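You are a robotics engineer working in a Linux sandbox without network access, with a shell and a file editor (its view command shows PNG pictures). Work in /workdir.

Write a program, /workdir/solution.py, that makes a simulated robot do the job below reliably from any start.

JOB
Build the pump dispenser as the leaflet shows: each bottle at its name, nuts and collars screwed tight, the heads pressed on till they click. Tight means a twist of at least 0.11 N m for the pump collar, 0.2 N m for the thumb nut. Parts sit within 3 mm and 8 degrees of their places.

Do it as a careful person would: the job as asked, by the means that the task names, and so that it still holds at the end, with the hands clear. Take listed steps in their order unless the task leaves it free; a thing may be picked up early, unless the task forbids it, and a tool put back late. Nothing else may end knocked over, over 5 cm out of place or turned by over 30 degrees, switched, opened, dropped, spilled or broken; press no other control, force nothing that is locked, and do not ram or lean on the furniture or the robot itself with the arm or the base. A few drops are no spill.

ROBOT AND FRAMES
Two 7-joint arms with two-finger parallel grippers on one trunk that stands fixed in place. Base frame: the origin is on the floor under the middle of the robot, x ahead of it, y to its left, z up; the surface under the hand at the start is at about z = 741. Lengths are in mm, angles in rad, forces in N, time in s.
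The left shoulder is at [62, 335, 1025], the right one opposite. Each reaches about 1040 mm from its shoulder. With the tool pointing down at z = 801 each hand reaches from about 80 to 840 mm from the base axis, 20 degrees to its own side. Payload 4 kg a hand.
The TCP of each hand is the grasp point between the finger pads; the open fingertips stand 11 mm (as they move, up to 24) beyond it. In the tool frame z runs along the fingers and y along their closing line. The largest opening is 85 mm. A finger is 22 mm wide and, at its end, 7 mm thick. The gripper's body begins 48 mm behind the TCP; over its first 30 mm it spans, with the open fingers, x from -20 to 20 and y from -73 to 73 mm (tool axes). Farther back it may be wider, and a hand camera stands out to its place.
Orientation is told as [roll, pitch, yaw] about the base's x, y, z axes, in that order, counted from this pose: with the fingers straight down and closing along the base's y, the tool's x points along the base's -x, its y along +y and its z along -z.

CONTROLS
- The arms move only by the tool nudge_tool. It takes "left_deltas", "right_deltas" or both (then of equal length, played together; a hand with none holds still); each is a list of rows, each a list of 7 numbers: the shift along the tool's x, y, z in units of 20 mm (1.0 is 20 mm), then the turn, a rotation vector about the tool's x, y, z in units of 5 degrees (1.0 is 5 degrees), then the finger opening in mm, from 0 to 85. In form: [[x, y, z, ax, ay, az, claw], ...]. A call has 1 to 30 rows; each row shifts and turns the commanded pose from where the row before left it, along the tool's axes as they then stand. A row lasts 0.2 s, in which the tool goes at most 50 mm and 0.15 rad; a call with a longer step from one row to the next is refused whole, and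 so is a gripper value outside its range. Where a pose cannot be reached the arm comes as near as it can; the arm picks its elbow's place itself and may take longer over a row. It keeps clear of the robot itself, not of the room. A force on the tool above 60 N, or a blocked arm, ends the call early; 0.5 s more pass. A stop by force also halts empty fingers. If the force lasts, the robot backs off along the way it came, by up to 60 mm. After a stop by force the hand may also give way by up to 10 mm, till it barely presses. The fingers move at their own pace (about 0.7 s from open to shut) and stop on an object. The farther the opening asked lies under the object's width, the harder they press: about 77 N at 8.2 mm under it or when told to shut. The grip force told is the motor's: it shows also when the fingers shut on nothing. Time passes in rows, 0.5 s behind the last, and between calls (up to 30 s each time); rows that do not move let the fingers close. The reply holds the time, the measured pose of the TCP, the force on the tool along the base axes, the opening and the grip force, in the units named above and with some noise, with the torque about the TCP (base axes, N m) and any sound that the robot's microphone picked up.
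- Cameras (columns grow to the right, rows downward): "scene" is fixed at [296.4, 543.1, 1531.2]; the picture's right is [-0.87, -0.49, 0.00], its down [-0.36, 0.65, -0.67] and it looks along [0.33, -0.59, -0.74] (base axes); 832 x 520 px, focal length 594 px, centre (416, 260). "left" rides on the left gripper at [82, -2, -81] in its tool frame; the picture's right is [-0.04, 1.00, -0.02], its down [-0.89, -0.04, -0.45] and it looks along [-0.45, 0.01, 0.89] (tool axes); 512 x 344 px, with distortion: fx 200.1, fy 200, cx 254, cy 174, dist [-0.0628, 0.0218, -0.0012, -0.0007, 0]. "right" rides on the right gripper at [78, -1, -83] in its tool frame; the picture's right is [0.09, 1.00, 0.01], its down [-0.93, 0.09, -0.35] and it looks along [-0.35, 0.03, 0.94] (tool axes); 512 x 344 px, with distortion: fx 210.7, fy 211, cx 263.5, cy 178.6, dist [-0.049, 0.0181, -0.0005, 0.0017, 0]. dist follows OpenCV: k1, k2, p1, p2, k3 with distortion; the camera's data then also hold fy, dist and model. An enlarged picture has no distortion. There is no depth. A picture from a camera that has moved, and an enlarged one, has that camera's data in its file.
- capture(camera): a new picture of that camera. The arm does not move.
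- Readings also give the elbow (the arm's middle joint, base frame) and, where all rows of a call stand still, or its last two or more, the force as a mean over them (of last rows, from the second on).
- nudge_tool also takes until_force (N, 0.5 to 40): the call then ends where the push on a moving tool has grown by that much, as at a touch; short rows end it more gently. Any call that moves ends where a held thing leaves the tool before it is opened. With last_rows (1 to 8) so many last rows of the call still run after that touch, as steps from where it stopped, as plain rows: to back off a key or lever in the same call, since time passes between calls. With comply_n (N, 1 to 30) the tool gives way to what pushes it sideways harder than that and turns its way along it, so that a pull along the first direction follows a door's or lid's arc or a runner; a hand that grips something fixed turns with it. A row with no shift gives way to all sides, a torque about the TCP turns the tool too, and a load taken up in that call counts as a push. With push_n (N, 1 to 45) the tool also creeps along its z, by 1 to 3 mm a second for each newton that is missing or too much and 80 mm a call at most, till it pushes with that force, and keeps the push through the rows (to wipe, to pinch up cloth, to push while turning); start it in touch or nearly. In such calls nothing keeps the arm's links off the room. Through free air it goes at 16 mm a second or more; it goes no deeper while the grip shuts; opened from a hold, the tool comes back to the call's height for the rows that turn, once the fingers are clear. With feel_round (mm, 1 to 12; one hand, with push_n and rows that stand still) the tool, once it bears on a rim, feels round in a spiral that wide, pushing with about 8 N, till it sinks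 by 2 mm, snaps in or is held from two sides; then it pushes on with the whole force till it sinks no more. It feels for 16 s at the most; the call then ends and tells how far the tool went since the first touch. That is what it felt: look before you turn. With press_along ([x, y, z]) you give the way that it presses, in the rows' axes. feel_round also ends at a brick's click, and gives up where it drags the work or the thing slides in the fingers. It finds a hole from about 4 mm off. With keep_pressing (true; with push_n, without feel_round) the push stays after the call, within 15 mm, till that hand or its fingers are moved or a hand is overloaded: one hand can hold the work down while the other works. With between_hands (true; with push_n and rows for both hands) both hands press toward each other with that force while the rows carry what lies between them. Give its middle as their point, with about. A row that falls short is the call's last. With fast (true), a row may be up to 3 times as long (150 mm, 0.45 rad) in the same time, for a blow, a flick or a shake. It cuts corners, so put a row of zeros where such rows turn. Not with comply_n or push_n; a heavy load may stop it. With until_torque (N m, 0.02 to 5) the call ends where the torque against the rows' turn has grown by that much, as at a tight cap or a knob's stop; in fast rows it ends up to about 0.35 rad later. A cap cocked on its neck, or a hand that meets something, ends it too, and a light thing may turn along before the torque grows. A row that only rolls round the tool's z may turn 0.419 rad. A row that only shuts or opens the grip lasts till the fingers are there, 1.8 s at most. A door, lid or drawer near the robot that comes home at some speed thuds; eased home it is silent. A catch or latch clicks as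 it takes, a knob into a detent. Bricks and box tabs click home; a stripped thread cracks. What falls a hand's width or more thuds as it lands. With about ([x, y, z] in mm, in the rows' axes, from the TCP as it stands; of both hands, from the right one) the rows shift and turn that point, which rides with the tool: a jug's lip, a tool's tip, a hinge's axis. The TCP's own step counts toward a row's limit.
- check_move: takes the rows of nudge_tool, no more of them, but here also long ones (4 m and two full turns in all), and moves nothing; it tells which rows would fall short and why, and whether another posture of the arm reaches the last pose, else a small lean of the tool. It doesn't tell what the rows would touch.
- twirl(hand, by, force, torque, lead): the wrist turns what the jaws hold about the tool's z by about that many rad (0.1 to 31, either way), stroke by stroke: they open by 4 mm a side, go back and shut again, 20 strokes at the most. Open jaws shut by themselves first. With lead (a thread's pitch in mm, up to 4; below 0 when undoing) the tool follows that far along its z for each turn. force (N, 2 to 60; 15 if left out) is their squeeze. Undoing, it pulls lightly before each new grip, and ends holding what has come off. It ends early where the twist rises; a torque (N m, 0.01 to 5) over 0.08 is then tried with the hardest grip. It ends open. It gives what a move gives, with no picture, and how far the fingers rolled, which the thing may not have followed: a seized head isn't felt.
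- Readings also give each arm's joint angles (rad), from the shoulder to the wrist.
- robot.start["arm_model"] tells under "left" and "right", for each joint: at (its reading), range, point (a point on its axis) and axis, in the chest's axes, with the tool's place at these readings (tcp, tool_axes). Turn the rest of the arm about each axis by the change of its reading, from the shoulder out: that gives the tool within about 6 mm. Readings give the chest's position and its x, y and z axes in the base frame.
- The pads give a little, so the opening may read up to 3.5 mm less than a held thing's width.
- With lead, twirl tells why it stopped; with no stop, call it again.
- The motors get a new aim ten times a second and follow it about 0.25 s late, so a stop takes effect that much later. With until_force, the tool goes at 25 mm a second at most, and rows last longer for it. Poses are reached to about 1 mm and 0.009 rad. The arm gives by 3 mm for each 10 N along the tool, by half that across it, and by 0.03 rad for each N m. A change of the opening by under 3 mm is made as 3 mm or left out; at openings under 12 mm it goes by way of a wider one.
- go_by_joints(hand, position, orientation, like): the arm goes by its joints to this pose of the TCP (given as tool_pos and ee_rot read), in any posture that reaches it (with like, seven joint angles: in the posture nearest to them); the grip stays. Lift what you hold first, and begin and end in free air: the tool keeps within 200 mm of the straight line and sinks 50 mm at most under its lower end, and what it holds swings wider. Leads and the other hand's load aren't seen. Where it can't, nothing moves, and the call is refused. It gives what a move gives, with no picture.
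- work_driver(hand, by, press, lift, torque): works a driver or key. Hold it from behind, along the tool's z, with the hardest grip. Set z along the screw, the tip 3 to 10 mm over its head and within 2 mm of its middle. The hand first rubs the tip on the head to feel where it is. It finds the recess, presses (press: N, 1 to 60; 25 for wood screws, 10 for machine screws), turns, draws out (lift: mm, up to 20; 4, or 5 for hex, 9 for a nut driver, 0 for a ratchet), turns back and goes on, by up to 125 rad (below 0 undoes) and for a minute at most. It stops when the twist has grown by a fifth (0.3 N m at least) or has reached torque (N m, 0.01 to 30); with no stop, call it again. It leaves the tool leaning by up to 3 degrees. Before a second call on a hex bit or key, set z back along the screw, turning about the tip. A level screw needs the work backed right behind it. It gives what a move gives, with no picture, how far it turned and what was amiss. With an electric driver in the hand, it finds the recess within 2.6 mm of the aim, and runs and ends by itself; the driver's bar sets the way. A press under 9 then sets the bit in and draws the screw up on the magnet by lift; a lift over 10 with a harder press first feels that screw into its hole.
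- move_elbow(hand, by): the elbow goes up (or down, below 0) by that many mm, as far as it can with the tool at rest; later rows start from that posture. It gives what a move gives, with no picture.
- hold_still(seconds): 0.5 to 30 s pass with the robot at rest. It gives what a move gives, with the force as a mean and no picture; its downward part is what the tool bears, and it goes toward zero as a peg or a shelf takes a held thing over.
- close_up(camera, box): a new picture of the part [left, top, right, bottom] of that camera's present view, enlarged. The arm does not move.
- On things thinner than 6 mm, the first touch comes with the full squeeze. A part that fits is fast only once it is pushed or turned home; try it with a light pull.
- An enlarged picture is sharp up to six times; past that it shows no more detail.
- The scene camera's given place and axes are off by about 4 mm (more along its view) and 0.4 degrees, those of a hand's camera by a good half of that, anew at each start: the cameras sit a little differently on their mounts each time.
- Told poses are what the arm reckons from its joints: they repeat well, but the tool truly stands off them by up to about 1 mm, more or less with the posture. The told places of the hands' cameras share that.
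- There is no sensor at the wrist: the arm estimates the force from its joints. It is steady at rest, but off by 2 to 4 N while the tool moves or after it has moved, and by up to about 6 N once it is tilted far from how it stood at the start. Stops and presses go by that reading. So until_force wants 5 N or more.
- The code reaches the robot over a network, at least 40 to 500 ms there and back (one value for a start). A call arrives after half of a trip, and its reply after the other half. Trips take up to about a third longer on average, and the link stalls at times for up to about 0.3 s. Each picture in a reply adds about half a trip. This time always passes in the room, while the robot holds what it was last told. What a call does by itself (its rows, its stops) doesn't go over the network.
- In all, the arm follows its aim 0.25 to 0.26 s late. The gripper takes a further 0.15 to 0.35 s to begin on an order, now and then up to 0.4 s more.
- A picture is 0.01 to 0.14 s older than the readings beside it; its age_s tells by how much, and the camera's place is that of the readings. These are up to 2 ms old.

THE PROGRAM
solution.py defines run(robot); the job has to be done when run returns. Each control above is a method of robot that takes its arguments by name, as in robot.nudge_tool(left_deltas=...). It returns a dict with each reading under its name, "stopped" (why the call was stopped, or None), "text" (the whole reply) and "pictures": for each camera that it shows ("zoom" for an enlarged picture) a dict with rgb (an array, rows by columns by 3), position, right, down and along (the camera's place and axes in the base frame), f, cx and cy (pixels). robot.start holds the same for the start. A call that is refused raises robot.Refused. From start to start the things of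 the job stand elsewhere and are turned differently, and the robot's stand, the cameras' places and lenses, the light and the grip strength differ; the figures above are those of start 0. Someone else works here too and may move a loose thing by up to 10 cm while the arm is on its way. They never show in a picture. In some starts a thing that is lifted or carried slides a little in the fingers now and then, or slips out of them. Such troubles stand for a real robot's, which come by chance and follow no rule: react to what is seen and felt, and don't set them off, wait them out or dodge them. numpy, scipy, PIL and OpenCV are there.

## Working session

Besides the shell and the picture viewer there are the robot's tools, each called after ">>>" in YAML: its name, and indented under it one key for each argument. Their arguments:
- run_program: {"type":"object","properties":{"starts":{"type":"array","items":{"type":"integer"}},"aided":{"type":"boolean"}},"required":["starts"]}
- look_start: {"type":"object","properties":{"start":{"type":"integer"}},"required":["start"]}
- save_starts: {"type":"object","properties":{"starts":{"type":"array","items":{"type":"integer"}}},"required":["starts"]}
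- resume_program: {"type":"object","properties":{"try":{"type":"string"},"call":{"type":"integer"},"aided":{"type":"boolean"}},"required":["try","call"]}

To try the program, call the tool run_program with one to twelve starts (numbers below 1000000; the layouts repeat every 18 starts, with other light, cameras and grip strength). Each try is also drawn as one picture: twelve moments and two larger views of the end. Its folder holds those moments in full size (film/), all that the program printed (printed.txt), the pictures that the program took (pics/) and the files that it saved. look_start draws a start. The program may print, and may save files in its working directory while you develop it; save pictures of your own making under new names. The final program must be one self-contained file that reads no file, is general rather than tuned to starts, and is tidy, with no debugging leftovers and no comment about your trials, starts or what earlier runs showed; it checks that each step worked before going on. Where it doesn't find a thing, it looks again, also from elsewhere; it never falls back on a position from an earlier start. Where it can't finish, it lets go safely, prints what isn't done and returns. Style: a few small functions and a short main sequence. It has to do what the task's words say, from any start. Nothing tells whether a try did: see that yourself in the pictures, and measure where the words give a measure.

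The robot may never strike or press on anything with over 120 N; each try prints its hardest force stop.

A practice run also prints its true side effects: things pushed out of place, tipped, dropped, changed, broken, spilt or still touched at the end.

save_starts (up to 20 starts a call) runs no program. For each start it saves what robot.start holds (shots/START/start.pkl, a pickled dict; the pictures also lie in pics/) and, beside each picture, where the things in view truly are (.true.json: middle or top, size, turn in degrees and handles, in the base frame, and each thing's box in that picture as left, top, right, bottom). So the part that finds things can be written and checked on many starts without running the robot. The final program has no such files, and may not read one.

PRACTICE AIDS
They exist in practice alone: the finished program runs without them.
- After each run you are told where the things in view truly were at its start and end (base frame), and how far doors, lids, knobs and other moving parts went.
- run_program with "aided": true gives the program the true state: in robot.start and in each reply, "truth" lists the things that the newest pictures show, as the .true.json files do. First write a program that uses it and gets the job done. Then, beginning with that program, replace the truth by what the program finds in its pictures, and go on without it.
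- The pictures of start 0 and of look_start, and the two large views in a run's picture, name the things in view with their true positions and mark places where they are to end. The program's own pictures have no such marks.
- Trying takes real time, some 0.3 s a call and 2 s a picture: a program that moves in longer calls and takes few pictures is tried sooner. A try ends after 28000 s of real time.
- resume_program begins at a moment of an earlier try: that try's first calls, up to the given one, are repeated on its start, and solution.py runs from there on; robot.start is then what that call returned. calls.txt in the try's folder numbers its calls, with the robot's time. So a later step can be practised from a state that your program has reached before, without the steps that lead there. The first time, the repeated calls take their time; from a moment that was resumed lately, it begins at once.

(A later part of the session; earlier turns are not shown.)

```bash
cd /workdir && ls -la . src dev data runs | head -120 && cat src/a_geometry.py src/b_shapes.py
```

```text
.:
total 52
drwxr-xr-x  9 agent agent 4096 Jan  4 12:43 .
drwxr-xr-x 22 root  root  4096 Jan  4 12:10 ..
drwxr-xr-x  2 agent agent 4096 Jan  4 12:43 data
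drwxr-xr-x  2 agent agent 4096 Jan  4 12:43 dev
drwxr-xr-x  2 agent agent 4096 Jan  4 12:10 pics
drwxr-xr-x 22 agent agent 4096 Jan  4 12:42 runs
drwxr-xr-x 38 agent agent 4096 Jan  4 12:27 shots
-rw-r--r--  1 agent agent 9403 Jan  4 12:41 solution.py
drwxr-xr-x  2 agent agent 4096 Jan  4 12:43 src
drwxr-xr-x  3 agent agent 4096 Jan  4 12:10 start0

data:
total 111656
drwxr-xr-x 2 agent agent    4096 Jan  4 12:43 .
drwxr-xr-x 9 agent agent    4096 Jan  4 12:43 ..
-rw-r--r-- 1 agent agent 9524816 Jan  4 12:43 survey_10.pkl
-rw-r--r-- 1 agent agent 9524816 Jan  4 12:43 survey_11.pkl
-rw-r--r-- 1 agent agent 9524816 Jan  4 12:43 survey_18.pkl
-rw-r--r-- 1 agent agent 9524816 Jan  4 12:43 survey_19.pkl
-rw-r--r-- 1 agent agent 9524816 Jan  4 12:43 survey_20.pkl
-rw-r--r-- 1 agent agent 9524816 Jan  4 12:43 survey_3.pkl
-rw-r--r-- 1 agent agent 9524816 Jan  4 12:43 survey_4.pkl
-rw-r--r-- 1 agent agent 9524976 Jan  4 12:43 survey_5.pkl
-rw-r--r-- 1 agent agent 9524816 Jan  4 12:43 survey_6.pkl
-rw-r--r-- 1 agent agent 9524976 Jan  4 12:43 survey_7.pkl
-rw-r--r-- 1 agent agent 9524816 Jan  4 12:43 survey_8.pkl
-rw-r--r-- 1 agent agent 9524816 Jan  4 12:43 survey_9.pkl

dev:
total 74804
drwxr-xr-x 2 agent agent     4096 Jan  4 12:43 .
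drwxr-xr-x 9 agent agent     4096 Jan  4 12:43 ..
-rw-r--r-- 1 agent agent     1023 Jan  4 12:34 an1.py
-rw-r--r-- 1 agent agent     2670 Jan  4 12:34 an2.py
-rw-r--r-- 1 agent agent     1567 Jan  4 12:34 an3.py
-rw-r--r-- 1 agent agent     2796 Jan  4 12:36 arm0.py
-rw-r--r-- 1 agent agent     2130 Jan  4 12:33 base0.py
-rw-r--r-- 1 agent agent 27413889 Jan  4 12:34 cal0.pkl
-rw-r--r-- 1 agent agent 49126838 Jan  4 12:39 geo0.pkl
-rw-r--r-- 1 agent agent      457 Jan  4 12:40 geo0E.pkl
-rw-r--r-- 1 agent agent     1898 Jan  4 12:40 geo1.py
-rw-r--r-- 1 agent agent     3172 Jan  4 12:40 geo2.py
-rw-r--r-- 1 agent agent     1610 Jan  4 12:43 lib.py
-rw-r--r-- 1 agent agent      755 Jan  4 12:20 mont.py
-rw-r--r-- 1 agent agent     1445 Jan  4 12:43 t1.py
-rw-r--r-- 1 agent agent      236 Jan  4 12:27 tr.py

runs:
total 88
drwxr-xr-x 22 agent agent 4096 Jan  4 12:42 .
drwxr-xr-x  9 agent agent 4096 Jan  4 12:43 ..
drwxr-xr-x  4 agent agent 4096 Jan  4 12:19 002_start0
drwxr-xr-x  4 agent agent 4096 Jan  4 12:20 003_start16
drwxr-xr-x  4 agent agent 4096 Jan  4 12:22 004_start0
drwxr-xr-x  4 agent agent 4096 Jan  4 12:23 005_start0
drwxr-xr-x  4 agent agent 4096 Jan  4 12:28 007_start16
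drwxr-xr-x  4 agent agent 4096 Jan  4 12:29 008_start16
drwxr-xr-x  4 agent agent 4096 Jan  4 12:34 009_start0
drwxr-xr-x  4 agent agent 4096 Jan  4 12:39 010_start0
drwxr-xr-x  4 agent agent 4096 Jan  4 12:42 011_start10
drwxr-xr-x  4 agent agent 4096 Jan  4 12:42 011_start11
drwxr-xr-x  4 agent agent 4096 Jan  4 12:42 011_start18
drwxr-xr-x  4 agent agent 4096 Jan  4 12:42 011_start19
drwxr-xr-x  4 agent agent 4096 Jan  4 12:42 011_start20
drwxr-xr-x  4 agent agent 4096 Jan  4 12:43 011_start3
drwxr-xr-x  4 agent agent 4096 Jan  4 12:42 011_start4
drwxr-xr-x  4 agent agent 4096 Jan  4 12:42 011_start5
drwxr-xr-x  4 agent agent 4096 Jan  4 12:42 011_start6
drwxr-xr-x  4 agent agent 4096 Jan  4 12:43 011_start7
drwxr-xr-x  4 agent agent 4096 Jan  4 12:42 011_start8
drwxr-xr-x  4 agent agent 4096 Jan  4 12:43 011_start9

src:
total 40
drwxr-xr-x 2 agent agent 4096 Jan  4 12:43 .
drwxr-xr-x 9 agent agent 4096 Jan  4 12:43 ..
-rw-r--r-- 1 agent agent 1569 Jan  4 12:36 a_geometry.py
-rw-r--r-- 1 agent agent 7043 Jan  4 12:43 b_shapes.py
-rw-r--r-- 1 agent agent 4500 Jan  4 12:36 c_views.py
-rw-r--r-- 1 agent agent 4029 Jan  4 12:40 d_fit.py
-rw-r--r-- 1 agent agent 4961 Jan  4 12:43 e_find.py
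"""Builds the pump dispenser: bottles, locking bar, thumb nuts, pumps, collars and heads.

Poses are 4 x 4 matrices in the base frame, lengths are in mm and angles in rad.
"""
import itertools
from collections import namedtuple
from functools import lru_cache

import cv2
import numpy as np
from scipy.optimize import least_squares
from scipy.spatial.transform import Rotation


class Trouble(Exception):
    """A step did not work out; it may be tried again."""


# ---------------------------------------------------------------- poses

def frame(at=(0, 0, 0), turn=(0, 0, 0)):
    pose = np.eye(4)
    pose[:3, :3], pose[:3, 3] = Rotation.from_rotvec(turn).as_matrix(), at
    return pose


def upright(at, yaw=0.0):
    return frame(at, (0, 0, yaw))


def hand_pose(at, yaw, tilt=0.0):
    """Fingers down, the camera on the side `yaw`, the fingertips swung that way by `tilt`."""
    return upright(at, yaw) @ frame(turn=(0, -tilt, 0)) @ frame(turn=(np.pi, 0, 0))


def shifted(pose, by):
    return frame(by) @ pose


def raised(pose, by):
    return shifted(pose, (0, 0, by))


def apply(pose, points):
    return np.asarray(points, float) @ pose[:3, :3].T + pose[:3, 3]


def turn_of(pose):
    return Rotation.from_matrix(pose[:3, :3]).as_rotvec()


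def heading(vector):
    return np.arctan2(vector[1], vector[0])


def wrapped(angle):
    return (angle + np.pi) % (2 * np.pi) - np.pi


def length(vectors):
    return np.linalg.norm(vectors, axis=-1)


def unit(vectors):
    return vectors / (length(vectors)[..., None] + 1e-12)


inverse = np.linalg.inv


# ---------------------------------------------------------------- shapes

Prism = namedtuple("Prism", "x y half_x half_y corner low high")
# solids take up room; rims are level outlines, the plainest first; sides show upright contours
Shape = namedtuple("Shape", "solids rims sides")


def disc(radius, low, high=None, x=0, y=0):
    return Prism(x, y, radius, radius, radius, low, low if high is None else high)


def block(half_x, half_y, low, high=None, x=0, y=0, corner=0):
    return Prism(x, y, half_x, half_y, corner, low, low if high is None else high)


POCKETS, POSTS, RACK_HOLES = (-60, 0, 60), (-116, 116), (-48, 0, 48)
TAGS = [block(18.1, 5, 14, x=x, y=-34.2) for x in POCKETS]
COLUMNS = [disc(radius, low, high, x=x) for x in POSTS for radius, low, high in ((6.5, 14, 108.5), (3, 108.5, 128.3))]
BAR_FACE = [block(132, 19, 8)] + [disc(13, 8, x=x) for x in POCKETS] + [disc(3.7, 8, x=x) for x in POSTS]
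SHAPES = {
    "stand": Shape([block(135, 42.5, 0, 13), block(88.6, 24.6, 13, 28)] + COLUMNS,
                   TAGS + [block(135, 42.5, 13, corner=1)]
                   + [block(*size, x=x) for x in POCKETS for size in ((28.6, 24.6, 30), (23.6, 19.6, 28))]
                   + [disc(radius, z, x=x) for x in POSTS for radius, z in ((6.5, 108.5), (2, 129.3))], COLUMNS),
    "bottle": Shape([block(23, 19, 0, 93, corner=2.5), disc(11.7, 93, 119.2)],
                    [disc(8.7, 119.2), disc(11.7, 119.5), block(22.7, 18.7, 93, corner=2.5)],
                    [block(23, 19, 2, 91, corner=2.5), disc(11.8, 95, 119)]),
    "bar": Shape([block(132, 19, 0, 8)], BAR_FACE, []),
    "nut": Shape([disc(13.5, 4, 13.7), disc(8, 0, 4)],
                 [disc(13.1, 14), disc(3.75, 14), disc(13.4, 4)], [disc(13.5, 4, 13.5)]),
    "pump": Shape([disc(2.5, 0, 70), disc(7.5, 62, 97), disc(11.5, 97, 98.4), disc(6, 98, 118), disc(3.5, 118, 124.2)],
                  [disc(11.5, 98.4), disc(6, 118), disc(3.3, 124.4)], [disc(6, 99, 117.5), disc(3.5, 118.5, 124)]),
    "collar": Shape([disc(16.5, 0, 20.6)], [disc(16.45, 20.6), disc(7.25, 21), disc(16.5, 0)], [disc(16.5, 0, 20)]),
    "head": Shape([disc(11.5, 0, 14), disc(9.5, 14, 16), block(2.8, 13, 5, 12, y=-23)],
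                  [disc(9.5, 16), disc(11.5, 14), block(2.8, 12, 12, y=-23), disc(11, 0)], [disc(11.3, 0, 14)]),
    "rack": Shape([block(80, 19.5, 0, 109), block(80, 32, 0, 6)], [block(80, 19.5, 109), block(80, 32, 6)], []),
}


@lru_cache(maxsize=None)
def outline(prism, spacing):
    """Points along a prism's lower outline, and the outward normals there."""
    points, normals = [], []
    core = np.array([prism.half_x, prism.half_y, 0]) - [prism.corner, prism.corner, 0]
    for quarter in range(4):
        out, along = np.round(upright((0, 0, 0), quarter * np.pi / 2)[:3, :2].T)
        count = int(np.ceil(abs(core @ along) / spacing))
        for t in (np.arange(count) * 2 + 1) / max(count, 1) - 1:
            points.append(core * (out + t * along))
            normals.append(out)
        count = int(np.ceil(np.sqrt(prism.corner) * 5 / spacing))
        for angle in (np.arange(count) + 0.5) / max(count, 1) * np.pi / 2:
            points.append(core * (out + along))
            normals.append(out * np.cos(angle) + along * np.sin(angle))
    normals = np.array(normals)
    return points + normals * prism.corner + [prism.x, prism.y, prism.low], normals


def distance_to(prisms, points):
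    """Signed distance from points to the nearest of some prisms."""
    nearest = np.full(points.shape[:-1], np.inf)
    for p in prisms:
        x = abs(points[..., 0] - p.x) - p.half_x + p.corner
        y = abs(points[..., 1] - p.y) - p.half_y + p.corner
        z = abs(points[..., 2] - (p.low + p.high) / 2) - (p.high - p.low) / 2
        across = np.where((x > 0) & (y > 0), np.hypot(x, y), np.maximum(x, y)) - p.corner
        nearest = np.minimum(nearest, np.where((across > 0) & (z > 0), np.hypot(across, z), np.maximum(across, z)))
    return nearest


class Thing(namedtuple("Thing", "kind pose scale")):
    """A shape at a pose. All parts of one kit share their scale."""

    @property
    def at(self):
        return self.pose[:3, 3]

    @property
    def yaw(self):
        return heading(self.pose[:, 0])

    def posed(self, pose):
        return self._replace(pose=pose)

    def point(self, local):
        return apply(self.pose, np.multiply(local, self.scale))

    def distance(self, points):
        local = (points - self.at) @ self.pose[:3, :3] / self.scale
        return distance_to(SHAPES[self.kind].solids, local) * self.scale

    def edges(self, eye, others=(), spacing=2.0):
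        """Points on the edges that can be seen from `eye` and the edges' directions, in the shape's frame."""
        shape, eye_here = SHAPES[self.kind], apply(inverse(self.pose), eye) / self.scale
        points, ways = [], []
        for rim in shape.rims:
            along, normals = outline(rim, spacing)
            points.append(along)
            ways.append(np.cross((0, 0, 1), normals))
        for side in shape.sides:
            along, normals = outline(side._replace(corner=max(side.corner, 0.1)), 0.5)
            facing = ((eye_here - along) * normals).sum(1) > 0
            rise = np.outer(np.arange(spacing / 2, side.high - side.low, spacing * 1.5), (0, 0, 1))
            for foot in along[facing != np.roll(facing, 1)]:
                points.append(foot + rise)
                ways.append(unit(rise))
        points, ways = np.vstack(points), np.vstack(ways)
        spots = self.point(points)
        sight = spots[:, None] + unit(eye - spots)[:, None] * (np.arange(1, 24)[:, None] ** 1.6 * 0.8)
        seen = self.distance(sight).min(1) > -0.3
        for other in others:
            seen &= other.distance(sight[:, 1:]).min(1) > 0.5
        return points[seen], ways[seen]


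def fingertip(opening):
    """How far the fingertips stand beyond the TCP."""
    return np.sqrt(57.15 ** 2 - (opening / 2 - 6) ** 2) - 33


def hand_boxes(opening):
    """The hand as boxes in the tool frame, by two opposite corners. Its camera sees the first five."""
    tip, gap = fingertip(opening), opening / 2
    finger = [((-11, gap, tip - 42), (11, gap + 8, tip)), ((-15, gap - 2, tip - 72), (15, gap + 30, tip - 40))]
    body = [((-20, -73, -100), (20, 73, -48)), ((-42, -44, -300), (42, 44, -92)), ((-58, -21, -120), (-30, 21, -78)),
            ((64, -24, -118), (108, 24, -74)), ((40, -46, -170), (76, 46, -135))]
    return np.array(finger + [np.multiply(box, (1, -1, 1)) for box in finger] + body)


@lru_cache(maxsize=None)
def hand_points(opening):
    """Points all over the hand's surface, in the tool frame."""
    points = []
    for low, high in hand_boxes(opening):
        spacing = np.interp(high[2], (-90, -20, 0), (22, 12, 6))
        grid = np.array(list(itertools.product(*(np.linspace(a, b, int(abs(b - a) / spacing) + 2)
                                                 for a, b in zip(low, high)))))
        points.append(grid[((grid == low) | (grid == high)).any(1)])
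    return np.vstack(points)
```

```bash
cd /workdir && cat src/c_views.py src/d_fit.py src/e_find.py
```

```text
# ---------------------------------------------------------------- pictures

class View:
    """A picture without distortion, with the camera's pose and what the hand hides in it."""

    def __init__(self, picture, mount_error):
        self.told = np.eye(4)
        self.told[:3] = np.transpose([picture[k] for k in ("right", "down", "along", "position")])
        self.pose = self.told @ mount_error
        self.f, self.middle = picture["f"], np.array([picture["cx"], picture["cy"]]) - 0.5
        self.rgb = np.asarray(picture["rgb"], np.uint8)
        self.open = np.ones(self.rgb.shape[:2], np.uint8)
        if "dist" in picture:
            self.straighten(picture["fy"], np.asarray(picture["dist"], float))
        self.tone = cv2.GaussianBlur(np.sqrt(self.rgb.astype(np.float32) + 4), (0, 0), 0.7)

    def straighten(self, fy, dist):
        cx, cy = self.middle
        lens, plain = ([[self.f, 0, cx], [0, f, cy], [0, 0, 1]] for f in (fy, self.f))
        maps = cv2.initUndistortRectifyMap(np.array(lens), dist, None, np.array(plain),
                                           self.open.shape[::-1], cv2.CV_32FC1)
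        self.rgb = cv2.remap(self.rgb, *maps, cv2.INTER_CUBIC, borderMode=cv2.BORDER_REPLICATE)
        self.open = cv2.remap(self.open, *maps, cv2.INTER_NEAREST)

    @property
    def eye(self):
        return self.pose[:3, 3]

    def project(self, points):
        local = (points - self.eye) @ self.pose[:3, :3]
        return self.middle + self.f * local[..., :2] / np.maximum(local[..., 2:], 1e-3)

    def hide(self, points):
        hull = cv2.convexHull(np.clip(self.project(points), -9e3, 9e3).astype(np.int32))
        cv2.fillConvexPoly(self.open, hull, 0)

    def shows(self, pixels):
        return sample(self.open, pixels, cv2.INTER_NEAREST, cv2.BORDER_CONSTANT) > 0


def sample(image, pixels, how=cv2.INTER_LINEAR, border=cv2.BORDER_REPLICATE):
    grid = np.clip(pixels, -9e3, 9e3).astype(np.float32).reshape(len(pixels), -1, 2)
    return cv2.remap(image, grid, None, how, borderMode=border).reshape(pixels.shape[:-1] + image.shape[2:])


def features(view):
    """Rays, in the camera's frame, to the marked spots of a picture, and what these look like."""
    sift = cv2.SIFT_create(1500, contrastThreshold=0.008, enable_precise_upscale=True)
    spots, looks = sift.detectAndCompute(cv2.cvtColor(view.rgb, cv2.COLOR_RGB2GRAY),
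                                         cv2.erode(view.open, np.ones((9, 9))))
    flat = (np.array([spot.pt for spot in spots]) - view.middle) / view.f
    return unit(np.c_[flat, np.ones(len(flat))]), looks


def shared_spots(views):
    """For each spot seen twice: the numbers of the two views, and the two rays."""
    found = [features(view) for view in views]
    numbers, rays = [], []
    for i, j in itertools.combinations(range(len(views)), 2):
        if length(views[i].eye - views[j].eye) > 30:
            for best, second in cv2.BFMatcher().knnMatch(found[i][1], found[j][1], k=2):
                if best.distance < 0.8 * second.distance:
                    numbers.append((i, j))
                    rays.append((found[i][0][best.queryIdx], found[j][0][best.trainIdx]))
    return np.array(numbers), np.array(rays)


def crossings(cameras, numbers, rays):
    """Where each pair of rays meets, and by what angle the two miss each other."""
    a, b = np.einsum("nkij,nkj->kni", cameras[numbers][..., :3, :3], rays)
    eyes = cameras[numbers][..., :3, 3]
    base, across = eyes[:, 1] - eyes[:, 0], np.cross(a, b)
    miss = (across * base).sum(1) / np.hypot(length(np.cross(a, base)), length(np.cross(b, base)))
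    far = (np.cross(base, b) * across).sum(1) / (across ** 2).sum(1)
    return eyes[:, 0] + far[:, None] * a, miss


def calibrate(views):
    """The error of a hand camera's told pose, and the points in the room that its views share."""
    told = np.array([view.told for view in views])
    numbers, rays = shared_spots(views)
    points, miss = crossings(told, numbers, rays)
    good = (abs(miss) < 0.03) & (abs(points[:, 2] - 830) < 170)
    numbers, rays = numbers[good], rays[good]

    def misfit(x):
        miss = crossings(told @ frame(x[:3], x[3:] / 500), numbers, rays)[1]
        return np.r_[miss / 0.0012, x / 10]

    x = least_squares(misfit, np.zeros(6), loss="soft_l1").x
    x = least_squares(misfit, x, loss="cauchy").x
    error = frame(x[:3], x[3:] / 500)
    points, miss = crossings(told @ error, numbers, rays)
    return error, points[abs(miss) < 0.002]


# ---------------------------------------------------------------- fitting shapes to edges

def edge_normals(view, thing, points, ways):
    """Pixels of edge points, the edges' normals in the picture, and the size of a pixel there."""
    spots = thing.point(points)
    pixels = view.project(spots)
    along = unit(view.project(thing.point(points + 0.1 * ways)) - pixels)
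    return pixels, along[:, ::-1] * (1, -1), abs((spots - view.eye) @ view.pose[:3, 2]) / view.f


def match_edges(view, thing, points, ways, reach):
    """The edge points that have an edge of the picture within `reach` mm: points, pixels, normals, tolerances."""
    pixels, normals, grain = edge_normals(view, thing, points, ways)
    span = min(max(reach / np.median(grain), 1.5), 40)
    steps = np.arange(-span - 1, span + 1.1, 0.5)
    line = pixels[:, None] + steps[:, None] * normals[:, None]
    slopes = [sample(view.tone, line + 0.75 * way[:, None]) - sample(view.tone, line - 0.75 * way[:, None])
              for way in (normals, normals[:, ::-1] * (1, -1))]
    across, along = length(slopes[0]), length(slopes[1])
    before, here, after = across[:, :-2], across[:, 1:-1], across[:, 2:]
    peak = (here > before) & (here >= after) & (here > 0.25) & (here > 2 * along[:, 1:-1])
    merit = (peak & view.shows(line[:, 1:-1])) * here / (here + 1) * np.exp(-1.5 * (steps[1:-1] / span) ** 2)
    rows = np.flatnonzero(merit.max(1) > 0)
    best = merit[rows].argmax(1)
    a, b, c = before[rows, best], here[rows, best], after[rows, best]
    found = pixels[rows] + normals[rows] * (steps[best + 1] + 0.25 * (a - c) / (a - 2 * b + c))[:, None]
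    return points[rows], found, normals[rows], np.hypot(0.3, reach / 6 / grain[rows])


def edge_misfit(view, thing, matches):
    points, found, normals, tolerance = matches
    return ((view.project(thing.point(points)) - found) * normals).sum(1) / tolerance


def varied(thing, x):
    """The thing shifted, turned (in degrees) and scaled (in percent) along its own axes."""
    return thing._replace(pose=thing.pose @ frame(x[:3], np.radians(x[3:6])), scale=thing.scale * (1 + x[6] / 100))


def improve(misfit, x, trust):
    """A few robust Gauss-Newton steps on unknowns that are expected to be about 1 in size."""
    miss = misfit(x)
    slope = np.transpose([(misfit(x + step) - miss) / 0.01 for step in np.eye(len(x)) * 0.01])
    change = np.zeros(len(x))
    for _ in range(4):
        weighted = slope.T * trust / (1 + (miss + slope @ change) ** 2 / 2)
        change = -np.linalg.solve(weighted @ slope + np.eye(len(x)), weighted @ miss + x)
    return x + change


def shown_edges(view, thing, others):
    points, ways = thing.edges(view.eye, others)
    shown = view.shows(view.project(thing.point(points))) if len(points) else []
    return points[shown], ways[shown]


def fit(thing, views, freedom, reach=3.0, others=()):
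    """Moves a thing onto the edges in the views. Gives it and the share of its edges that were found.

    `freedom` tells how far each of the seven values of `varied` may be off.
    """
    freedom = np.diag(freedom)[:, np.flatnonzero(freedom)]
    x, share = np.zeros(freedom.shape[1]), 0.0
    for reaches in np.geomspace(reach, 0.7, 6).reshape(2, 3):
        edges = [(view, *shown_edges(view, varied(thing, freedom @ x), others)) for view in views]
        edges = [edge for edge in edges if len(edge[1]) > 12]
        for reach in reaches:
            matches = [(view, match_edges(view, varied(thing, freedom @ x), points, ways, reach))
                       for view, points, ways in edges]
            if sum(len(match[0]) for _, match in matches) < 10:
                return thing, 0.0

            def misfit(x):
                moved = varied(thing, freedom @ x)
                return np.concatenate([edge_misfit(view, moved, match) for view, match in matches])

            x = improve(misfit, x, 0.2)
            share = (abs(misfit(x)) < 2.5).sum() / sum(len(edge[1]) for edge in edges)
    return varied(thing, freedom @ x), share


# ---------------------------------------------------------------- finding things

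GRAIN = 2.0
AREA = np.mgrid[300:1000:GRAIN, -640:640:GRAIN, 0:1][:, :, :, 0].transpose(1, 2, 0)
ON_TABLE, LOOSE = (4, 4, 0.5, 0, 0, 6, 0), (4, 4, 4, 4, 4, 6, 0)


def seen_from_above(view, z):
    """The picture laid on the level z, and how good a view it gives of each spot."""
    spots = AREA + (0, 0, z)
    pixels = view.project(spots)
    shown = cv2.erode(view.shows(pixels).astype(np.uint8), np.ones((5, 5)))
    return sample(view.tone, pixels), (shown * np.maximum(unit(view.eye - spots)[..., 2], 0) ** 4).astype(np.float32)


def table_height(views):
    """The level on which the grain of the table agrees best between the views."""
    def agreement(z):
        grains = []
        for view in views:
            tone, weight = seen_from_above(view, z)
            grain = tone[..., 1] - cv2.blur(tone[..., 1], (9, 9))
            grains.append(grain * weight * (cv2.blur(abs(grain), (11, 11)) < 0.15))
        return (np.sum(grains, 0) ** 2).sum() / np.square(grains).sum()

    rough = max(np.arange(717, 766, 6), key=agreement)
    return float(max(rough + np.arange(-3, 4, 1.5), key=agreement))


def edge_field(tone):
    """The direction of edges as a doubled angle, of length 1 where they are clear."""
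    x, y = (cv2.Sobel(tone, cv2.CV_32F, *order, scale=1 / 8) for order in ((1, 0), (0, 1)))
    xx, yy, xy = (x * x).sum(2), (y * y).sum(2), (x * y).sum(2)
    return np.dstack([xx - yy, 2 * xy]) / (xx + yy + 0.15)[..., None]


def doubled(normals):
    return np.stack([normals[:, 0] ** 2 - normals[:, 1] ** 2, 2 * normals[:, 0] * normals[:, 1]], 1)


def sightings(kind, views, foot, scales, yaws, count):
    """The likeliest places of an upright thing, by those of its rims that lie at about one level."""
    rims = [rim for rim in SHAPES[kind].rims if abs(rim.low - SHAPES[kind].rims[0].low) < 5]
    points, normals = (np.vstack(part) for part in zip(*(outline(rim, 2.0) for rim in rims)))
    layers = [seen_from_above(view, foot + rims[0].low * np.mean(scales)) for view in views]
    field = sum(edge_field(tone) * weight[..., None] for tone, weight in layers)
    field /= sum(weight for _, weight in layers)[..., None] + 0.05
    tried = list(itertools.product(scales, yaws))
    best, which = np.full(field.shape[:2], -1.0), np.zeros(field.shape[:2], int)
    for number, (scale, yaw) in enumerate(tried):
        turn = upright((0, 0, 0), yaw)
        cells = np.round(apply(turn, points)[:, :2] * scale / GRAIN).astype(int)
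        half = abs(cells).max(0)
        stencil = np.zeros((*(2 * half + 1), 2), np.float32)
        np.add.at(stencil, tuple((cells + half).T), doubled(apply(turn, normals)[:, 1::-1]) / len(cells))
        score = sum(cv2.filter2D(field[..., i], -1, stencil[..., i], borderType=cv2.BORDER_CONSTANT) for i in (0, 1))
        which[score > best] = number
        best = np.maximum(best, score)
    found = []
    for _ in range(count):
        cell = np.unravel_index(best.argmax(), best.shape)
        scale, yaw = tried[which[cell]]
        found.append(Thing(kind, upright(AREA[cell] + (0, 0, foot), yaw), scale))
        best[length(AREA - AREA[cell]) < 20] = -1
    return found


def facing(views, thing, count=5):
    """The views that show a thing best."""
    middle = thing.point([(0, 0, SHAPES[thing.kind].rims[0].low)])
    views = [view for view in views if view.shows(view.project(middle))[0]]
    return sorted(views, key=lambda view: length((view.eye - middle[0]) * (2, 2, 1)) / view.f)[:count]


def best_guess(guesses, views, spread, others=()):
    """Of the guesses, each shifted about on the level, the one that lies best on the views' edges."""
    steps = np.linspace(-spread, spread, int(spread) // 2 * 2 + 1)
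    shifts = np.array(list(itertools.product(steps, steps, [0])))
    scores = np.zeros((len(guesses), len(shifts)))
    counts = np.full((len(guesses), 1), 10.0)
    for view in views:
        blur = max(0.3, 0.5 * view.f / length(view.eye - guesses[0].at))
        field = edge_field(cv2.GaussianBlur(view.tone, (0, 0), blur) * max(1, blur))
        for number, guess in enumerate(guesses):
            points, ways = shown_edges(view, guess, others)
            if len(points):
                normals = edge_normals(view, guess, points, ways)[1]
                found = sample(field, view.project(guess.point(points) + shifts[:, None]))
                scores[number] += (found * doubled(normals)).sum((1, 2))
                counts[number] += len(points)
    number, shift = np.unravel_index((scores / counts).argmax(), scores.shape)
    return guesses[number].posed(shifted(guesses[number].pose, shifts[shift])), (scores / counts).max()


def colour(views, spots):
    """The usual tone of some spots in the views."""
    tones = [sample(view.tone, pixels)[view.shows(pixels)] for view in views for pixels in [view.project(spots)]]
    return np.median(np.vstack(tones), 0)
```

```bash
cd /workdir && cat dev/arm0.py dev/lib.py dev/t1.py dev/tr.py && cat solution.py | tail -40
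```

```text
import pickle,time
class Arm:
    def __init__(s, robot, side):
        s.robot, s.side = robot, side; s.sign = 1 if side=='left' else -1
        s.shoulder=np.array([60,330*s.sign,1025.]); s.read(robot.start); s.claw=85; s.error=np.eye(4)
    def read(s,r):
        s.r=r; s.pose=np.eye(4); s.pose[:3,3]=r[s.side+'_tool_pos']; s.pose[:3,:3]=Rotation.from_euler('xyz',r[s.side+'_ee_rot']).as_matrix()@np.diag([-1,1,-1.])
        s.width=r[s.side+'_gripper_width']; s.force=np.array(r[s.side+'_force']); s.q=np.array(r[s.side+'_joint angles']); return r
    def rows(s,goal,step):
        a=s.pose; rel=inverse(a)@goal
        sw=np.cross([0,0,1],rel[:3,2]); sw=unit(sw)*np.arctan2(length(sw),rel[2,2])
        tw=turn_of(frame(turn=-sw)@rel)[2]
        q7=s.sign*s.q[6]+heading(goal[:3,3]-s.shoulder)-heading(a[:3,3]-s.shoulder)
        tw=wrapped(q7+tw)-q7
        n=int(np.ceil(max(1,length(rel[:3,3])/step,np.hypot(length(sw),tw)/.14)))
        P=[frame(rel[:3,3]*t,sw*t)@frame(turn=(0,0,tw*t)) for t in np.linspace(0,1,n+1)]
        S=[inverse(p)@q for p,q in zip(P,P[1:])]
        return [[*map(float,d[:3,3]/20),*map(float,np.degrees(turn_of(d))/5),s.claw] for d in S]
    def send(s,rows,**kw):
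        for i in range(0,len(rows),30):
            r=s.read(s.robot.nudge_tool(**{s.side+'_deltas':rows[i:i+30]},**kw))
            if r['stopped']: break
        return r
    def move(s,goal,step=40,wait=0,**kw):
        r=s.send(s.rows(goal,step)+[[0]*6+[s.claw]]*wait,**kw)
        if 'out of reach' in r['text']: print('short',s.side,goal[:3,3].round(),[l for l in r['text'].split('\n') if 'out of' in l][0][-90:])
        return r
    def grip(s,w):
        s.claw=float(w); return s.send([[0]*6+[s.claw]])
    def shot(s):
        c=s.robot.capture(camera=s.side)['pictures'][s.side]; s.last=c; c.update(side=s.side,tool=s.pose,width=s.width); s.mount=inverse(s.pose)@View(c,np.eye(4)).told; return c
    def zoom(s,P,size):
        c=s.last; d=apply(inverse(s.pose@s.mount),P); x=d[:2]/d[2]; r2=x@x; u,v=x*c['f']*(1+c['dist'][0]*r2+c['dist'][1]*r2*r2)+[c['cx'],c['cy']]
        h=float(np.clip(size*c['f']/d[2],58,344))/2; w=h*512/344; u=np.clip(u,w,512-w); v=np.clip(v,h,344-h)
        z=s.robot.close_up(camera=s.side,box=[int(u-w),int(v-h),int(u+w),int(v+h)])['pictures']['zoom']; z.update(side=s.side,tool=s.pose,width=s.width); return z
SURVEY=[((470,260,1020),2.3,-.1),((560,120,1010),1.3,0),((640,60,1020),.45,.55),((740,130,1020),.1,.7),((700,330,1010),-.1,.5),((480,380,1000),0,.4),((470,130,980),.2,.4),((620,260,1000),-1.5,0),((620,200,1000),-2.0,0.05)]
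def survey(A):
    out=[]
    for (x,y,z),yaw,tilt in SURVEY:
        A.move(hand_pose((x,y*A.sign,z),-yaw*A.sign,tilt),wait=5); out.append(A.shot())
    return out
def park(A): A.move(hand_pose((400,470*A.sign,1030),0))
import glob,pickle,time,sys
for _f in sorted(glob.glob('/workdir/src/*.py')): exec(compile(open(_f).read(),_f,'exec'))
np.set_printoptions(precision=2,suppress=True,linewidth=200)
def draw(view,things,k=1,others=(),col=(0,255,0)):
    im=cv2.resize((255*(view.rgb/255.)**.75).astype('u1')[:,:,::-1].copy(),None,fx=k,fy=k,interpolation=cv2.INTER_CUBIC)
    for t in things:
        p,w=shown_edges(view,t,others)
        for u in (view.project(t.point(p))+.5)*k-.5: cv2.circle(im,tuple(np.round(u).astype(int)),0,col,-1)
    return im
def tile(ims,cols,out='/tmp/a.png',k=1):
    h=max(i.shape[0] for i in ims); w=max(i.shape[1] for i in ims); M=np.zeros((h*((len(ims)+cols-1)//cols),w*cols,3),'u1')
    for n,i in enumerate(ims): M[n//cols*h:n//cols*h+i.shape[0],n%cols*w:n%cols*w+i.shape[1]]=i
    cv2.imwrite(out,cv2.resize(M,None,fx=k,fy=k,interpolation=cv2.INTER_AREA))
def mkview(c,e=np.eye(4)):
    v=View(c,e)
    for lo,hi in hand_boxes(c['width'])[:5]:
        m=np.sign(hi-lo)*3; v.hide(apply(c['tool'],list(itertools.product(*zip(lo-m,hi+m)))))
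    return v
sys.path.insert(0,'/workdir/dev'); from tr import truth
NAMES={'stand':'stand','bottle':'bottle','bar':'bar','nut':'nut','pump':'dip','collar':'collar','head':'head','rack':'rack'}
def true_things(T):
    k=[t for t in T if 'stand' in t['name']][0]['size'][0]/270; out=[]
    for t in T:
        kind=[a for a,b in NAMES.items() if b in t['name']][0]
        p=upright([*t['centre'][:2],t['centre'][2]-t['size'][2]/2],np.radians(t['yaw']))
        if kind=='head': p=p@frame((0,12.25*k,0))
        out.append(Thing(kind,p,k))
    return out
exec(open('/workdir/dev/lib.py').read())
for s in sys.argv[1:]:
    T,S=pickle.load(open(f'/workdir/data/survey_{s}.pkl','rb')); TT=true_things(truth(s)); t0=time.time()
    V=[]
    for side in ('left','right'):
        e,p=calibrate([mkview(c) for c in S if c['side']==side]); V+=[mkview(c,e) for c in S if c['side']==side]
    t1=time.time(); z=table_height(V); t2=time.time()
    st=sightings('stand',V,z,np.arange(.9,1.11,.025),np.radians(np.arange(-150,-29,2)),1)[0]
    st,sh=fit(st,facing(V,st,10),(4,4,3,0,0,3,3),4); k=st.scale
    print(s,'z',z,st.at-TT[0].at,'k %.4f %.4f'%(k,TT[0].scale),'share %.2f'%sh,'t %.1f %.1f %.1f'%(t1-t0,t2-t1,time.time()-t2)); z=st.at[2]
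    for kind,foot,yaws,n in [('bar',11*k,np.arange(0,180,2),3),('rack',0,np.arange(0,180,3),2),('pump',12*k,[0],5),('bottle',0,[0],6),('collar',0,[0],6),('nut',0,[0],7),('head',0,np.arange(0,360,10),7)]:
        out=[]
        for c in sightings(kind,V,z+foot,[k],np.radians(yaws),n):
            W=facing(V,c)
            if not W: continue
            c,sc=best_guess([c.posed(c.pose@frame(turn=(0,0,a))) for a in np.radians(np.arange(0,180,8))] if kind=='bottle' else [c],W,2)
            c,sh=fit(c,W,LOOSE if kind=='bar' else ON_TABLE,3); d=min(length((c.at-t.at)[:2]) for t in TT if t.kind==(kind if kind!='rack' else 'pump'))
            sc=best_guess([c],W,0)[1]
            out.append('%s%.2f/%.2f'%('*' if d<3 else ' ',sc,sh))
        print('   ',kind,*out)
import json,glob
def truth(s):
    seen={}
    for f in glob.glob(f'/workdir/shots/{s}/pics/*.true.json'):
        for t in json.load(open(f))['things']:
            seen[(t['name'],tuple(t['centre']))]=t
    return list(seen.values())
        a=s.pose; rel=inverse(a)@goal
        sw=np.cross([0,0,1],rel[:3,2]); sw=unit(sw)*np.arctan2(length(sw),rel[2,2])
        tw=turn_of(frame(turn=-sw)@rel)[2]
        q7=s.sign*s.q[6]+heading(goal[:3,3]-s.shoulder)-heading(a[:3,3]-s.shoulder)
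        tw=wrapped(q7+tw)-q7
        n=int(np.ceil(max(1,length(rel[:3,3])/step,np.hypot(length(sw),tw)/.14)))
        P=[frame(rel[:3,3]*t,sw*t)@frame(turn=(0,0,tw*t)) for t in np.linspace(0,1,n+1)]
        S=[inverse(p)@q for p,q in zip(P,P[1:])]
        return [[*map(float,d[:3,3]/20),*map(float,np.degrees(turn_of(d))/5),s.claw] for d in S]
    def send(s,rows,**kw):
        for i in range(0,len(rows),30):
            r=s.read(s.robot.nudge_tool(**{s.side+'_deltas':rows[i:i+30]},**kw))
            if r['stopped']: break
        return r
    def move(s,goal,step=40,wait=0,**kw):
        r=s.send(s.rows(goal,step)+[[0]*6+[s.claw]]*wait,**kw)
        if 'out of reach' in r['text']: print('short',s.side,goal[:3,3].round(),[l for l in r['text'].split('\n') if 'out of' in l][0][-90:])
        return r
    def grip(s,w):
        s.claw=float(w); return s.send([[0]*6+[s.claw]])
    def shot(s):
        c=s.robot.capture(camera=s.side)['pictures'][s.side]; s.last=c; c.update(side=s.side,tool=s.pose,width=s.width); s.mount=inverse(s.pose)@View(c,np.eye(4)).told; return c
    def zoom(s,P,size):
        c=s.last; d=apply(inverse(s.pose@s.mount),P); x=d[:2]/d[2]; r2=x@x; u,v=x*c['f']*(1+c['dist'][0]*r2+c['dist'][1]*r2*r2)+[c['cx'],c['cy']]
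        h=float(np.clip(size*c['f']/d[2],58,344))/2; w=h*512/344; u=np.clip(u,w,512-w); v=np.clip(v,h,344-h)
        z=s.robot.close_up(camera=s.side,box=[int(u-w),int(v-h),int(u+w),int(v+h)])['pictures']['zoom']; z.update(side=s.side,tool=s.pose,width=s.width); return z
SURVEY=[((470,260,1020),2.3,-.1),((560,120,1010),1.3,0),((640,60,1020),.45,.55),((740,130,1020),.1,.7),((700,330,1010),-.1,.5),((480,380,1000),0,.4),((470,130,980),.2,.4),((620,260,1000),-1.5,0),((620,200,1000),-2.0,0.05)]
def survey(A):
    out=[]
    for (x,y,z),yaw,tilt in SURVEY:
        A.move(hand_pose((x,y*A.sign,z),-yaw*A.sign,tilt),wait=5); out.append(A.shot())
    return out
def park(A): A.move(hand_pose((400,470*A.sign,1030),0))
SURVEY=[((470,260,1020),2.3,-.1),((560,120,1010),1.3,0),((640,60,1020),.45,.55),((730,110,1020),.2,.6),((720,250,1020),.1,.6),((660,400,1010),-.1,.5),((480,330,1000),0,.4),((490,130,990),.2,.4),((620,240,1000),-1.7,0)]
def run(robot):
    L=Arm(robot,'left'); R=Arm(robot,'right'); Z=[]
    R.move(shifted(R.pose,(-30,-80,0)))
    S=survey(L); park(L); S+=survey(R)
    T={(t['name'],tuple(t['centre'])):t for t in robot.start['truth']+robot.capture(camera='scene')['truth']}
    pickle.dump((list(T.values()),S),open('survey.pkl','wb'))
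```

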